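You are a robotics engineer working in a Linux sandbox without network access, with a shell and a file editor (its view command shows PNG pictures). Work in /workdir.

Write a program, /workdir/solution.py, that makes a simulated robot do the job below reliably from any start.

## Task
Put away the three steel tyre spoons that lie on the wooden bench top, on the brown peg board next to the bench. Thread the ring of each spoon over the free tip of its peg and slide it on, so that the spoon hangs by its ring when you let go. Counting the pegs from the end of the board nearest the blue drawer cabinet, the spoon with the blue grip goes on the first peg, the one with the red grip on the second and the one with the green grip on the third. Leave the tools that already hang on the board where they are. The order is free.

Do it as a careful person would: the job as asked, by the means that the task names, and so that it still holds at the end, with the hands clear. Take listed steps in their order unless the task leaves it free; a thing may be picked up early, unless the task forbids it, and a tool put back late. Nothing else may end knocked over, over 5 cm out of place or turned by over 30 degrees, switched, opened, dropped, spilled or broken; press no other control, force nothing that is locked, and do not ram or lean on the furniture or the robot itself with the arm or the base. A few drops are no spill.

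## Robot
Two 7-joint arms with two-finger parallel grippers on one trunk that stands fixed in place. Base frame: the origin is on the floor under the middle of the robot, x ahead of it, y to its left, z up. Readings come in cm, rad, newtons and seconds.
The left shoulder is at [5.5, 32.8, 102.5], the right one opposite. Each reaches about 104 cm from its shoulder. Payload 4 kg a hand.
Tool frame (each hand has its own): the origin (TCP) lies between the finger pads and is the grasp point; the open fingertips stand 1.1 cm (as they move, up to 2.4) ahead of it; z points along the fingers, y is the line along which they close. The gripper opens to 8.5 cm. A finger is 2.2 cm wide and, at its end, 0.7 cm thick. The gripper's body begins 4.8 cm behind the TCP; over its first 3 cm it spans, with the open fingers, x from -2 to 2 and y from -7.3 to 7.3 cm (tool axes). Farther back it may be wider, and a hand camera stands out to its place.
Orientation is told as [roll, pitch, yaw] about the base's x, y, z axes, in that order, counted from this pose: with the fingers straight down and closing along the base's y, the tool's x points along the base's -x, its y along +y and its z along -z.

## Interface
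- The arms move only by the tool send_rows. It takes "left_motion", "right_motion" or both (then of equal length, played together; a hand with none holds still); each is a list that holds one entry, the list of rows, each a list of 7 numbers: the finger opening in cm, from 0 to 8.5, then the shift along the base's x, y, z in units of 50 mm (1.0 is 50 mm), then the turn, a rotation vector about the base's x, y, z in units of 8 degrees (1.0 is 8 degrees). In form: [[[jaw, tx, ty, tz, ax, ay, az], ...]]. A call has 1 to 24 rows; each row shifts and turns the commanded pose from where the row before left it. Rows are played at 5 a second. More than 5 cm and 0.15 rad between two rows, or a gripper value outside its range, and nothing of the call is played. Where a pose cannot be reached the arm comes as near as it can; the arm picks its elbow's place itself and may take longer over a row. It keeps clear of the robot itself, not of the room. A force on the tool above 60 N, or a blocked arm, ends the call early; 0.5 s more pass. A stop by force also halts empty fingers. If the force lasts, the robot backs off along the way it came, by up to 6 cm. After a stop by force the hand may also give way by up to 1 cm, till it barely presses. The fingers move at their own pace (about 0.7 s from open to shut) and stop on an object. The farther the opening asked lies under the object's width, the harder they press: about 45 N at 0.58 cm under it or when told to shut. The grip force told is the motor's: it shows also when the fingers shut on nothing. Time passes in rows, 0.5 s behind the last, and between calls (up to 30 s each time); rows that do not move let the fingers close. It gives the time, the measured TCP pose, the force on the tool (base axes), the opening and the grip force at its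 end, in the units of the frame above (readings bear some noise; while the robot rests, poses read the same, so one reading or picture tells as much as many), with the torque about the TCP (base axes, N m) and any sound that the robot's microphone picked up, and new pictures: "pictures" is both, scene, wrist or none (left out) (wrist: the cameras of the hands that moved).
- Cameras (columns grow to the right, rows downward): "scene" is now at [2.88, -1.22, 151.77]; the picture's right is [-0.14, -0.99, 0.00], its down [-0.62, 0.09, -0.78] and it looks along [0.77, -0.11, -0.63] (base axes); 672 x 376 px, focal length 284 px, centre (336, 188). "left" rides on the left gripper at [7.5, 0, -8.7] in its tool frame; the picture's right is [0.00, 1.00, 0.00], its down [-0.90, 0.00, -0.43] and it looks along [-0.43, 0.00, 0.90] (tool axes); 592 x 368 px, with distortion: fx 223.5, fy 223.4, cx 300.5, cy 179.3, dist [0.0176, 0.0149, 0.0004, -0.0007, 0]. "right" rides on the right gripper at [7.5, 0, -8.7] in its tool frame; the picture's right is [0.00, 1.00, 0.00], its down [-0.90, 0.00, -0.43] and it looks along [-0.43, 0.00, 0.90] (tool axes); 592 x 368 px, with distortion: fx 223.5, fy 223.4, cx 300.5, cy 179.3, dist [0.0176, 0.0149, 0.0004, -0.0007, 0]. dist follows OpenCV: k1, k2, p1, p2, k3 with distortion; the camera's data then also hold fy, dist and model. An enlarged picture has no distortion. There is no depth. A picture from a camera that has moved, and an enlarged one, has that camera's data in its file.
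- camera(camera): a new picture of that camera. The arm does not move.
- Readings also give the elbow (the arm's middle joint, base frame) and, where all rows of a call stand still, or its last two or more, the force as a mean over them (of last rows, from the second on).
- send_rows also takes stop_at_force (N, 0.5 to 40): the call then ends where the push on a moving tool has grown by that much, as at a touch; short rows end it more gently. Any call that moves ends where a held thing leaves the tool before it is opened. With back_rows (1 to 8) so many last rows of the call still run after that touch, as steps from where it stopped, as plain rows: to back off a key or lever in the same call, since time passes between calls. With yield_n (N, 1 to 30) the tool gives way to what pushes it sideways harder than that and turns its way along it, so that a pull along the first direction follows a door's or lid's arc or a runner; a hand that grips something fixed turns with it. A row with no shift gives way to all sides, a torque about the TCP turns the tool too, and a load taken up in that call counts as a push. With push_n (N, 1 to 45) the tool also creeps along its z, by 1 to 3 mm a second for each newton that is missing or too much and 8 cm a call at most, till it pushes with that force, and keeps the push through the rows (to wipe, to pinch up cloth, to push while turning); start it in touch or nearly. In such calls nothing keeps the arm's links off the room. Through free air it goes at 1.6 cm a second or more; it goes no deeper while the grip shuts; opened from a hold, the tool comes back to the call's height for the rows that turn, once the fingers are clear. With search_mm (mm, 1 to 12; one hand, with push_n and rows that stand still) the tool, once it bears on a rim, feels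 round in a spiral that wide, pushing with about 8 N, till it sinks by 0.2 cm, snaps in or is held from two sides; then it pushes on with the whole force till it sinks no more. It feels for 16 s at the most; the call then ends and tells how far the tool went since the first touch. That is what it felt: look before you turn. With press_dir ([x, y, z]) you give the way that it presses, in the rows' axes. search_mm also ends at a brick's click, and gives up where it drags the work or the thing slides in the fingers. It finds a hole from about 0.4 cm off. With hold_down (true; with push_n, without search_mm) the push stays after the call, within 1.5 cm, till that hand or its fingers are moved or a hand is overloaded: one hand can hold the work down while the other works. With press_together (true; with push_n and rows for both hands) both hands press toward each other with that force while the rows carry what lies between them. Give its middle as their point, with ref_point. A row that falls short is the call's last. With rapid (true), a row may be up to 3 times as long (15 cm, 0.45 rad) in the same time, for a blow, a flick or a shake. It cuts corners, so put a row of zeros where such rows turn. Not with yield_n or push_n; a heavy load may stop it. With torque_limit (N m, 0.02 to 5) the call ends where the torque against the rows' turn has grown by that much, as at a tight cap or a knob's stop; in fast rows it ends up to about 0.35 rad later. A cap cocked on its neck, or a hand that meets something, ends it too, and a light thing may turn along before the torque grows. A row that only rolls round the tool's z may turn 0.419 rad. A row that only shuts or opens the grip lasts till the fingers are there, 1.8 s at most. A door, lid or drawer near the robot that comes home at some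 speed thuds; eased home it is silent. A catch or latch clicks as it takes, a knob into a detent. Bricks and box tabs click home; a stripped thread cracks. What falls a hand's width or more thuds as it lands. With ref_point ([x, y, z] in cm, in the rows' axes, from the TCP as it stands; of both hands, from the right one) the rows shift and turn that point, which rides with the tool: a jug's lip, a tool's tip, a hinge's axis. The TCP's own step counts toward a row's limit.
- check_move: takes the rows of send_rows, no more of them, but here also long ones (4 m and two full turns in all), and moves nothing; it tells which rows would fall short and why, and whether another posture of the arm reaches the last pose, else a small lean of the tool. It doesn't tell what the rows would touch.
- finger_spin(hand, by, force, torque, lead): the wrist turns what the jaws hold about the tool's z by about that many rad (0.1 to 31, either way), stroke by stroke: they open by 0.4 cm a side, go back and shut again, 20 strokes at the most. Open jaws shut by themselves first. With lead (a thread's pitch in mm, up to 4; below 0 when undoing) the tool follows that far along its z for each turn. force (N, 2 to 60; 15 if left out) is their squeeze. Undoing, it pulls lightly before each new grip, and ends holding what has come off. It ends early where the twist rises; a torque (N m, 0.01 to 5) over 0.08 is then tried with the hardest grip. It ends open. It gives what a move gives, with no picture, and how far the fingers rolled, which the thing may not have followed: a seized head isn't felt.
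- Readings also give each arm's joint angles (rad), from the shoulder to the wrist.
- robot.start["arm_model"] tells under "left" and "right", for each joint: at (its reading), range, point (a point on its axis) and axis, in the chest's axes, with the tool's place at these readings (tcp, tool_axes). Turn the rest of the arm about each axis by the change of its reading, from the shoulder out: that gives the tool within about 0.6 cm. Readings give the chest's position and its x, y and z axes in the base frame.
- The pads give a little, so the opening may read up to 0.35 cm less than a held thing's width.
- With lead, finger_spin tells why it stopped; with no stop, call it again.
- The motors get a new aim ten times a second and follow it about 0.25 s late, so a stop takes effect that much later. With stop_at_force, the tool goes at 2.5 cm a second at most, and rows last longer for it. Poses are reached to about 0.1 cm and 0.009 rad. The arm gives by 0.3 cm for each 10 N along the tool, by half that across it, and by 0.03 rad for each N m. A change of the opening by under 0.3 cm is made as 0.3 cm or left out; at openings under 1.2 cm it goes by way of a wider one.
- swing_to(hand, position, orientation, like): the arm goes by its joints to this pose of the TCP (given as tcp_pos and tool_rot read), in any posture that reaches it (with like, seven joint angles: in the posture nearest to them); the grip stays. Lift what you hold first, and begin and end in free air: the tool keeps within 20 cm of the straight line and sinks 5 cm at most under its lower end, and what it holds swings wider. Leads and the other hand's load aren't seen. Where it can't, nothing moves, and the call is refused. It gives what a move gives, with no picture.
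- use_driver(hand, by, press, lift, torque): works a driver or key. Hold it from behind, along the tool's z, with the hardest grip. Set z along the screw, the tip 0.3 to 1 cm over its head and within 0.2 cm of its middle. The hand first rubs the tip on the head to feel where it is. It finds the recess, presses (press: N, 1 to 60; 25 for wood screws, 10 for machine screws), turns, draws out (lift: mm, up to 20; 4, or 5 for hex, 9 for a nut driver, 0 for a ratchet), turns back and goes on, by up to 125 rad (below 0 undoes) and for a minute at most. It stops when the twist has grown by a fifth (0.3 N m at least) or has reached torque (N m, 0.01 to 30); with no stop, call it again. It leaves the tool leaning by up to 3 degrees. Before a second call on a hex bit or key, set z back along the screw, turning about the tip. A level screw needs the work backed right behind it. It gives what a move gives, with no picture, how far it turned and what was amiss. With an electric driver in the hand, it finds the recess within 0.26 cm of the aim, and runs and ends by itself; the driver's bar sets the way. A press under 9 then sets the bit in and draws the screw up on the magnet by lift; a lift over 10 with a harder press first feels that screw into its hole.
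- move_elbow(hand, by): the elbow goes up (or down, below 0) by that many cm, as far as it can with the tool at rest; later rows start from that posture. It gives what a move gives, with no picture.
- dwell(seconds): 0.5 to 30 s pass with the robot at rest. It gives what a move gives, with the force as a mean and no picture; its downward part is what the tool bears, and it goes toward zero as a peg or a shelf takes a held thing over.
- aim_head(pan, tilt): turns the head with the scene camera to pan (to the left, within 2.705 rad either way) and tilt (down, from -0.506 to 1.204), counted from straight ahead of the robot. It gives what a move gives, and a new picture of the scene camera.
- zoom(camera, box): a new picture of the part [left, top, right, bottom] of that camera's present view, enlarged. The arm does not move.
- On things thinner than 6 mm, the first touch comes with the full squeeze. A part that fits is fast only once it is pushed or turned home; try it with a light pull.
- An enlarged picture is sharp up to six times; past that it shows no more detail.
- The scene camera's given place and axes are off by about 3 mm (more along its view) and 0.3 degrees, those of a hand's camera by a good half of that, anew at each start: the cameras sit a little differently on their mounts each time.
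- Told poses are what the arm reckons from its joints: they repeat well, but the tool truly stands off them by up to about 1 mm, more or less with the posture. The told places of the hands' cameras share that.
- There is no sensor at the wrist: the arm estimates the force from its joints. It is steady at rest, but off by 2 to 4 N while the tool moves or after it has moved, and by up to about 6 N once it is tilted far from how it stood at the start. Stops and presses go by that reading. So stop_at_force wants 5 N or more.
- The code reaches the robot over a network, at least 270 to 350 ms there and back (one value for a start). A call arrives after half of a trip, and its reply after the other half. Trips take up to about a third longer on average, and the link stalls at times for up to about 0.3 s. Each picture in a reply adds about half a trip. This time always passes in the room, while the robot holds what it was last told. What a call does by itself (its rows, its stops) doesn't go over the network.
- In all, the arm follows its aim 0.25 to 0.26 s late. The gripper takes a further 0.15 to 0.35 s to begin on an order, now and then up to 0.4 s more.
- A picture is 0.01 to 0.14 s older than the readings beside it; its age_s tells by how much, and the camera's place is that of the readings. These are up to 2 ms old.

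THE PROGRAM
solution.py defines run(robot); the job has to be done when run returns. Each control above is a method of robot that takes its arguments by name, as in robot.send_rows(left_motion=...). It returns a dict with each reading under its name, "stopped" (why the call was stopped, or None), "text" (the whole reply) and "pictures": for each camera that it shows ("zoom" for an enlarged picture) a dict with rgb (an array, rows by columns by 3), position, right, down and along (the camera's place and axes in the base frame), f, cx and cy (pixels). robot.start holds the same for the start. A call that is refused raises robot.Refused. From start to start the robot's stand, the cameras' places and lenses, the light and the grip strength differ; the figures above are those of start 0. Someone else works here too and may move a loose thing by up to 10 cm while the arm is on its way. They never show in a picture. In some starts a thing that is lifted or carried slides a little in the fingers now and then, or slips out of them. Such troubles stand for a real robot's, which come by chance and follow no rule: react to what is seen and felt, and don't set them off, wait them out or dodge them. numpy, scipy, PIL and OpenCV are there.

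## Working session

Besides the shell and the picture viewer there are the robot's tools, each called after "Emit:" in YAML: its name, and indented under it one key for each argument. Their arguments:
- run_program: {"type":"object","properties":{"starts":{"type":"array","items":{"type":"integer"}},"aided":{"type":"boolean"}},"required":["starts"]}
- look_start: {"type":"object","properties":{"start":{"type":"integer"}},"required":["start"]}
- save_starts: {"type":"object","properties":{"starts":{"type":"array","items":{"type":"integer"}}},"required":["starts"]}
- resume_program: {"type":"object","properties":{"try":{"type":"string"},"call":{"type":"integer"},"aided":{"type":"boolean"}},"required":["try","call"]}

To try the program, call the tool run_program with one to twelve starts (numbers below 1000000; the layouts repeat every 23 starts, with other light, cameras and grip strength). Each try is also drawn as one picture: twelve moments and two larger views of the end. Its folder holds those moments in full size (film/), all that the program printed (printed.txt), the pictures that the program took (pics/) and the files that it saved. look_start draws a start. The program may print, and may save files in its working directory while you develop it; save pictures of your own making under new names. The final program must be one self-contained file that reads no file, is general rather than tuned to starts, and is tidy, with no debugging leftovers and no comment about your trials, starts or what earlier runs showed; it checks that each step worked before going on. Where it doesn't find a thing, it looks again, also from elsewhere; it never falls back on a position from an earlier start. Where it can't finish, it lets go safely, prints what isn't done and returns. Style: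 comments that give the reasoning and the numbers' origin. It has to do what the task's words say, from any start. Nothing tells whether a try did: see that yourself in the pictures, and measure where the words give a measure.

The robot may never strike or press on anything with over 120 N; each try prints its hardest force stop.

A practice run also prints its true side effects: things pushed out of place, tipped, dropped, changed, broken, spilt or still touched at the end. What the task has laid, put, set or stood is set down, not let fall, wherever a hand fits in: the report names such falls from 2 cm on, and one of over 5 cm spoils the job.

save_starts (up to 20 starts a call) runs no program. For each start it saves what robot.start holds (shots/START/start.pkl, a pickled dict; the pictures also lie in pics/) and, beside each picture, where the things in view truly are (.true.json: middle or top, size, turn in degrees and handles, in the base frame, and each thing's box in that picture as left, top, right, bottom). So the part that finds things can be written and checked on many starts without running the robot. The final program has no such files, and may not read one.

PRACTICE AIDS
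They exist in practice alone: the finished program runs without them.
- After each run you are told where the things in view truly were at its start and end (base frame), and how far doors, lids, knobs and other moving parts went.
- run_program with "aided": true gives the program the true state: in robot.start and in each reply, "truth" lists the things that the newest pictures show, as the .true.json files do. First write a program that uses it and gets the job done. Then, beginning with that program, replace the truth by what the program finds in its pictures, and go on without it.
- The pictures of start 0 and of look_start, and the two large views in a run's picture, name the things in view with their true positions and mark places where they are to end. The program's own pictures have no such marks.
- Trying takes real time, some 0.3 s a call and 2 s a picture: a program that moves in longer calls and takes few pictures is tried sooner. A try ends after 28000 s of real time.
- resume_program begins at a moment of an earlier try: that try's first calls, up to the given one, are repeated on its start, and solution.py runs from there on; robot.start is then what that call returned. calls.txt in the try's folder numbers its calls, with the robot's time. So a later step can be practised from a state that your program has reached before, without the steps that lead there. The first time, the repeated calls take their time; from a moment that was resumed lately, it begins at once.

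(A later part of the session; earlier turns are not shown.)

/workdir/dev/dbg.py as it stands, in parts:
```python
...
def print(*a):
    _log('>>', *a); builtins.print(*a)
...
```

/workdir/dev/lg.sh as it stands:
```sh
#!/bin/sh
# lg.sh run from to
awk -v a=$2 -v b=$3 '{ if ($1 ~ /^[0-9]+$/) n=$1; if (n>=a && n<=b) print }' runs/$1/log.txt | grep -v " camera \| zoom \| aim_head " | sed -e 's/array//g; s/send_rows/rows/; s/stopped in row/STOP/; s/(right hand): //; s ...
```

```bash
cd /workdir && q() { dev/lg.sh $1 $2 $3 200 | grep "^[0-9]\|>>\|in_hand" | sed -e 's/ F \[[^]]*\]//; s/STOP.*/STOP/' | cut -c1-120; }; q 012_start11 3 62; echo; q 012_start4 30 128 | awk '/>>/ || /in_hand/ || ($8+0>100) || ($7+0>100)' | cut -c1-120
```

```text
3 swing_to r 20.8 [39.99, -38.03, 114.99] w 8.53 0.0 q [-0.11 0.07 0.04 1.46 -0. 1.61 0.15] 
10 rows r 31.4 [49.96, -40.01, 132.12] w 8.53 0.1 q [ 0.58 -0.53 0.57 2.26 -0.28 -0.25 0.55] 
11 rows r 33.1 [49.96, -46.95, 137.94] w 8.53 0.2 q [ 0.63 -0.6 0.73 2.04 -0.2 0.01 0.59] 
13 rows r 35.1 [50.03, -44.96, 146.02] w 8.53 0.0 q [ 0.44 -0.5 0.56 1.8 -0.24 0.23 0.5 ] 
15 rows r 37.6 [50.01, -33.01, 144.77] w 8.53 0.1 q [-0.07 -0.44 -0.04 1.88 -0.27 0.14 0.25] 
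17 rows r 39.7 [49.99, -35.0, 138.05] w 8.53 0.0 q [ 0.18 -0.46 0.17 2.1 -0.23 -0.08 0.31] 
19 rows r 43.0 [68.12, -45.2, 135.28] w 8.53 0.0 q [ 1.53 -0.37 1.56 1.81 0.19 -0.23 0.19] 
21 rows r 45.0 [68.14, -43.75, 141.33] w 8.53 0.1 q [ 1.46 -0.29 1.47 1.66 0.14 -0.06 0.15] 
23 rows r 47.1 [68.14, -35.15, 140.39] w 8.53 0.0 q [ 1.23 -0.08 1.23 1.73 -0.01 -0.13 0.08] 
25 rows r 49.1 [68.09, -36.59, 135.27] w 8.53 0.0 q [ 1.55 -0.14 1.56 1.87 0.07 -0.29 0.07] 
27 rows r 52.3 [49.99, -40.16, 132.01] w 8.53 0.0 q [ 0.58 -0.53 0.57 2.27 -0.27 -0.26 0.54] 
30 rows r 58.4 [40.01, -37.99, 114.98] w 8.53 0.0 q [-0.13 0.07 0.02 1.45 0.01 1.62 0.14] 
31 rows r 61.8 [51.34, -2.7, 101.13] w 8.53 0.0 q [ 0.5 0.61 -0.18 1.14 0.1 1.41 -0.66] 
33 rows r 67.7 [51.55, -2.91, 90.03] w 4.24 0.1 q [ 0.49 0.69 -0.16 1.35 0.12 1.11 -0.66] 
35 rows r 69.5 [51.69, -2.89, 89.14] w 4.24 0.0 q [ 0.49 0.7 -0.16 1.36 0.12 1.08 -0.67] 
36 rows r 72.1 [51.69, -2.9, 88.21] w 4.28 0.2 q [ 0.49 0.71 -0.16 1.37 0.12 1.06 -0.67] STOP
37 rows r 73.4 [51.68, -2.88, 88.41] w 4.24 0.0 q [ 0.49 0.71 -0.16 1.37 0.12 1.06 -0.67] 
39 rows r 75.8 [51.68, -2.92, 88.4] w 2.39 35.8 q [ 0.5 0.71 -0.15 1.37 0.12 1.07 -0.67] 
40 rows r 77.4 [51.65, -2.91, 92.43] w 2.39 35.5 q [ 0.49 0.67 -0.16 1.32 0.1 1.16 -0.66] 
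41 rows r 82.8 [49.54, 4.89, 131.97] w 2.39 36.2 q [ 1.26 -0.07 0.5 2.04 3.01 0.4 -2.99] 
 in_hand [ 8.13 -0.13 2.52] tilt -1.4 depth 2.32
44 rows r 87.6 [50.04, -40.05, 131.99] w 2.39 35.6 q [ 0.76 -0.59 0.62 2.27 2.46 0.35 -2.16] 
45 rows r 89.7 [66.89, -36.74, 130.35] w 2.39 36.2 q [ 1.72 -0.44 1.47 2.03 2.73 0.59 -2.33] 
 in_hand [ 7.39 -0.03 2.42] tilt -1.2 depth 2.27
47 rows r 92.2 [72.93, -36.9, 131.11] w 2.39 36.3 q [ 2. -0.48 1.72 1.85 2.69 0.56 -2.25] 
 in_hand [ 7.42 -0.09 2.41] tilt -1.2 depth 2.25
49 rows r 95.3 [76.91, -36.93, 130.7] w 2.39 35.4 q [ 2.14 -0.56 1.82 1.74 2.68 0.54 -2.19] 
 in_hand [ 7.38 -0.09 2.39] tilt -1.1 depth 2.25
51 rows r 97.8 [79.4, -36.87, 130.41] w 2.39 35.6 q [ 2.23 -0.6 1.89 1.67 2.68 0.52 -2.15] 
52 rows r 101.2 [79.43, -36.96, 129.61] w 2.39 36.0 q [ 2.22 -0.62 1.87 1.69 2.7 0.55 -2.15] STOP
 in_hand [ 7.43 -0.11 2.39] tilt -0.9 depth 2.26
54 rows r 103.7 [79.44, -36.97, 129.61] w 4.24 0.0 q [ 2.22 -0.62 1.87 1.69 2.7 0.55 -2.15] 
55 rows r 105.7 [75.37, -36.86, 129.61] w 4.24 0.0 q [ 2.1 -0.56 1.77 1.81 2.71 0.59 -2.2 ] 
56 rows r 107.7 [69.16, -36.82, 131.08] w 8.53 0.0 q [ 1.81 -0.42 1.56 1.94 2.67 0.52 -2.29] 
58 rows r 110.4 [49.97, -39.98, 131.96] w 8.53 0.1 q [ 0.78 -0.6 0.62 2.27 2.41 0.36 -2.1 ] 
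61 rows r 118.0 [40.03, -38.01, 115.13] w 8.53 0.1 q [ 1.83 -0.47 1.36 1.48 0.47 1.75 -0.4 ] 
62 rows r 122.0 [33.01, -3.59, 100.47] w 8.53 0.1 q [ 3.07 -0.52 1.84 1.72 0.52 1.31 -2.89] 

30 rows r 58.1 [39.96, -37.85, 114.83] w 8.5 0.0 q [-0.01 0.07 0.14 1.46 -0. 1.61 0.15] 
31 rows r 61.5 [46.64, -3.01, 100.8] w 8.5 0.1 q [ 0.56 0.5 -0.12 1.32 0.06 1.32 -0.68] 
41 rows r 79.6 [45.96, 0.66, 111.0] w 0.0 33.4 q [ 0.85 0.09 -0.06 1.82 0.63 0.67 -0.94] STOP
>> blue spoon: a move was stopped (STOP
42 rows r 81.6 [45.96, 0.67, 110.99] w 4.17 0.0 q [ 0.85 0.09 -0.06 1.82 0.63 0.67 -0.95] 
43 rows r 85.7 [39.98, -37.88, 114.94] w 4.17 0.2 q [ 0.27 0.06 0.46 1.47 -0.03 1.62 0.19] 
46 rows r 91.9 [46.81, -0.02, 100.43] w 8.46 0.1 q [ 0.78 0.55 0.17 1.26 -0.09 1.35 -0.33] 
56 rows r 112.8 [44.87, 4.65, 130.98] w 0.0 34.6 q [ 1.55 -0.2 0.62 2.12 2.64 0.41 -2.57] STOP
>> blue spoon: a move was stopped (STOP
57 rows r 114.8 [44.86, 4.63, 130.98] w 4.21 0.0 q [ 1.55 -0.2 0.62 2.12 2.64 0.41 -2.57] 
58 rows r 118.4 [50.09, -39.93, 132.04] w 4.21 0.0 q [ 0.86 -0.63 0.64 2.26 2.29 0.4 -1.95] 
59 rows r 123.5 [40.0, -37.93, 115.01] w 4.21 0.1 q [ 1.82 -0.45 1.38 1.48 0.46 1.73 -0.38] 
>> blue spoon: there is no room to take it where it lies, nor to move it
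62 rows r 129.6 [49.93, -40.06, 131.81] w 8.5 0.1 q [ 1.09 -0.75 0.65 2.27 2.09 0.61 -1.68] 
65 rows r 136.0 [39.99, -37.94, 115.1] w 8.5 0.1 q [ 1.78 -0.36 1.48 1.48 0.36 1.69 -0.26] 
66 rows r 139.8 [27.98, -3.76, 100.51] w 8.5 0.0 q [ 1.71 0.25 0.98 1.81 -0.22 1.2 -2.22] 
77 rows r 164.2 [44.75, 4.8, 132.02] w 2.42 42.7 q [ 0.25 -0.15 -0.45 2.09 0.16 -0.39 -0.22] 
 in_hand [8.21 0.05 1.85] tilt -0.4 depth 1.79
79 rows r 168.3 [49.97, -40.08, 132.0] w 2.42 43.1 q [ 0.22 -0.44 0.41 2.26 0.56 -0.31 -0.36] 
80 rows r 171.1 [61.88, -54.07, 130.73] w 2.42 42.7 q [ 0.45 0.24 1.4 1.95 1.07 -1.1 -1.1 ] 
 in_hand [2.51 0.07 1.57] tilt -1.0 depth 1.52
 in_hand [2.53 0.07 1.54] tilt -0.9 depth 1.50
>> green spoon: it has slid too far in the fingers
 in_hand [2.52 0.07 1.56] tilt -1.0 depth 1.51
84 rows r 175.3 [49.95, -39.97, 131.96] w 2.42 43.0 q [ 0.26 -0.45 0.44 2.27 0.54 -0.3 -0.33] 
85 rows r 178.9 [44.84, 4.75, 131.98] w 2.38 42.6 q [ 0.23 -0.14 -0.46 2.09 0.19 -0.39 -0.24] 
93 rows r 198.2 [27.96, -9.61, 101.45] w 4.21 0.1 q [ 1.86 0.1 1.16 1.92 -0.1 1.19 -2.23] 
94 rows r 202.0 [39.98, -38.07, 115.02] w 4.21 0.0 q [ 1.94 -0.66 1.19 1.48 0.63 1.87 -0.63] 
97 rows r 207.7 [28.01, -3.81, 100.57] w 8.5 0.1 q [ 1.92 0.37 1.34 1.82 -0.37 1.25 -2.02] 
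108 rows r 232.6 [44.82, 4.74, 132.07] w 2.42 42.9 q [ 0.2 -0.15 -0.48 2.09 0.2 -0.4 -0.25] 
 in_hand [8.14 0.17 1.68] tilt 1.5 depth 1.89
110 rows r 236.9 [50.05, -39.96, 131.88] w 2.42 42.6 q [ 0.2 -0.43 0.4 2.26 0.55 -0.3 -0.36] 
111 rows r 239.2 [61.81, -53.95, 130.88] w 2.42 42.8 q [ 1.22 -0.31 1.68 1.93 1.15 -0.49 -0.75] 
 in_hand [7.87 0.12 1.56] tilt 1.8 depth 1.82
113 rows r 241.8 [67.78, -54.1, 131.01] w 2.42 43.3 q [ 1.57 -0.39 1.89 1.78 1.04 -0.35 -0.62] 
 in_hand [7.95 0.13 1.57] tilt 1.8 depth 1.82
115 rows r 245.2 [71.83, -54.02, 130.55] w 2.42 42.7 q [ 1.78 -0.45 2.02 1.69 0.95 -0.31 -0.51] 
 in_hand [7.96 0.1 1.6 ] tilt 1.9 depth 1.86
117 rows r 247.8 [74.38, -54.04, 130.27] w 2.42 42.4 q [ 1.89 -0.49 2.09 1.62 0.96 -0.29 -0.5 ] 
118 rows r 251.0 [74.38, -54.07, 129.58] w 2.42 42.3 q [ 1.9 -0.49 2.12 1.64 0.93 -0.32 -0.46] STOP
 in_hand [7.9 0.12 1.52] tilt 2.0 depth 1.80
120 rows r 253.3 [74.38, -54.07, 129.58] w 4.25 0.0 q [ 1.9 -0.49 2.13 1.64 0.93 -0.32 -0.46] 
121 rows r 255.4 [70.32, -54.03, 129.59] w 4.25 0.2 q [ 1.73 -0.43 2.02 1.75 0.96 -0.37 -0.51] 
122 rows r 257.3 [63.69, -54.2, 131.41] w 8.5 0.0 q [ 1.37 -0.3 1.81 1.89 1.1 -0.5 -0.72] 
124 rows r 260.5 [50.02, -40.01, 132.0] w 8.5 0.1 q [ 1.38 0.6 2.63 2.27 1.25 -1.37 -1.42] 
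127 rows r 266.4 [40.02, -38.03, 114.93] w 8.5 0.0 q [ 0.93 0.61 1.99 1.48 2.56 -1.89 -2.2 ] 
128 rows r 269.9 [38.41, 2.32, 105.07] w 8.5 0.1 q [ 1.5 1.08 2. 1.34 2.02 -2.05 -3.06] 
>> red spoon: the right hand fell short of its aim
```

```bash
cd /workdir && cat dev/kin.py; python3 - <<'E'
import pickle,numpy as np
S=pickle.load(open('/workdir/shots/0/start.pkl','rb'))
m=S['arm_model']['right']
np.set_printoptions(precision=2,suppress=True)
for k in m: print(k,np.array(m[k]))
E
```

```text
import numpy as np, pickle
from scipy.spatial.transform import Rotation as Rot
from scipy.optimize import least_squares
S=pickle.load(open('/workdir/shots/0/start.pkl','rb'))
CH=np.array([0,0,102.48])
def fk(hand,q,full=False):
    m=S['arm_model'][hand]
    R=np.eye(3); t=np.zeros(3); pts=[]
    for a,p,q0,qi in zip(m['axis'],m['point'],m['at'],q):
        a=np.array(a)/np.linalg.norm(a); p=np.array(p)
        pts.append(R@p+t+CH)
        Ri=Rot.from_rotvec(a*(qi-q0)).as_matrix()
        t=t+R@(p-Ri@p); R=R@Ri
    P=R@np.array(m['tcp'])+t+CH; T=R@np.array(m['tool_axes']).T
    return (P,T,pts) if full else (P,T)
def ik(hand,P,T,q0,w=0.01):
    m=S['arm_model'][hand]; lo,hi=np.array(m['range']).T
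    def r(q):
        p,t=fk(hand,q)
        return np.r_[p-P,30*Rot.from_matrix(t@T.T).as_rotvec(),w*(q-q0)]
    s=least_squares(r,np.clip(q0,lo+1e-3,hi-1e-3),bounds=(lo,hi))
    return s.x,np.linalg.norm(s.fun[:6])
R0=np.diag([-1.,1,-1])
def rpy(r,p,y): return Rot.from_euler('xyz',[r,p,y]).as_matrix()@R0
at [-1.91 -0.38 -1.33  1.57 -0.37  1.66 -2.58]
range [[-3.05  3.05]
 [-2.2   2.2 ]
 [-3.05  3.05]
 [ 0.03  2.53]
 [-3.05  3.05]
 [-2.04  2.04]
 [-3.05  3.05]]
point [[  6.   -33.   -12.84]
 [  5.49 -32.82   0.  ]
 [  7.55 -25.18  19.51]
 [ 10.54 -17.28  38.78]
 [ 28.4  -27.9   40.46]
 [ 37.32 -33.54  41.43]
 [ 37.35 -33.53  24.69]]
axis [[ 0.    0.    1.  ]
 [ 0.94 -0.34  0.  ]
 [-0.13 -0.35 -0.93]
 [ 0.53  0.77 -0.36]
 [-0.84  0.53 -0.09]
 [ 0.54  0.84  0.  ]
 [-0.    0.    1.  ]]
slides [False False False False False False False]
tcp [ 37.38 -33.53  10.48]
tool_axes [[-1. -0. -0.]
 [-0.  1. -0.]
 [ 0. -0. -1.]]
```

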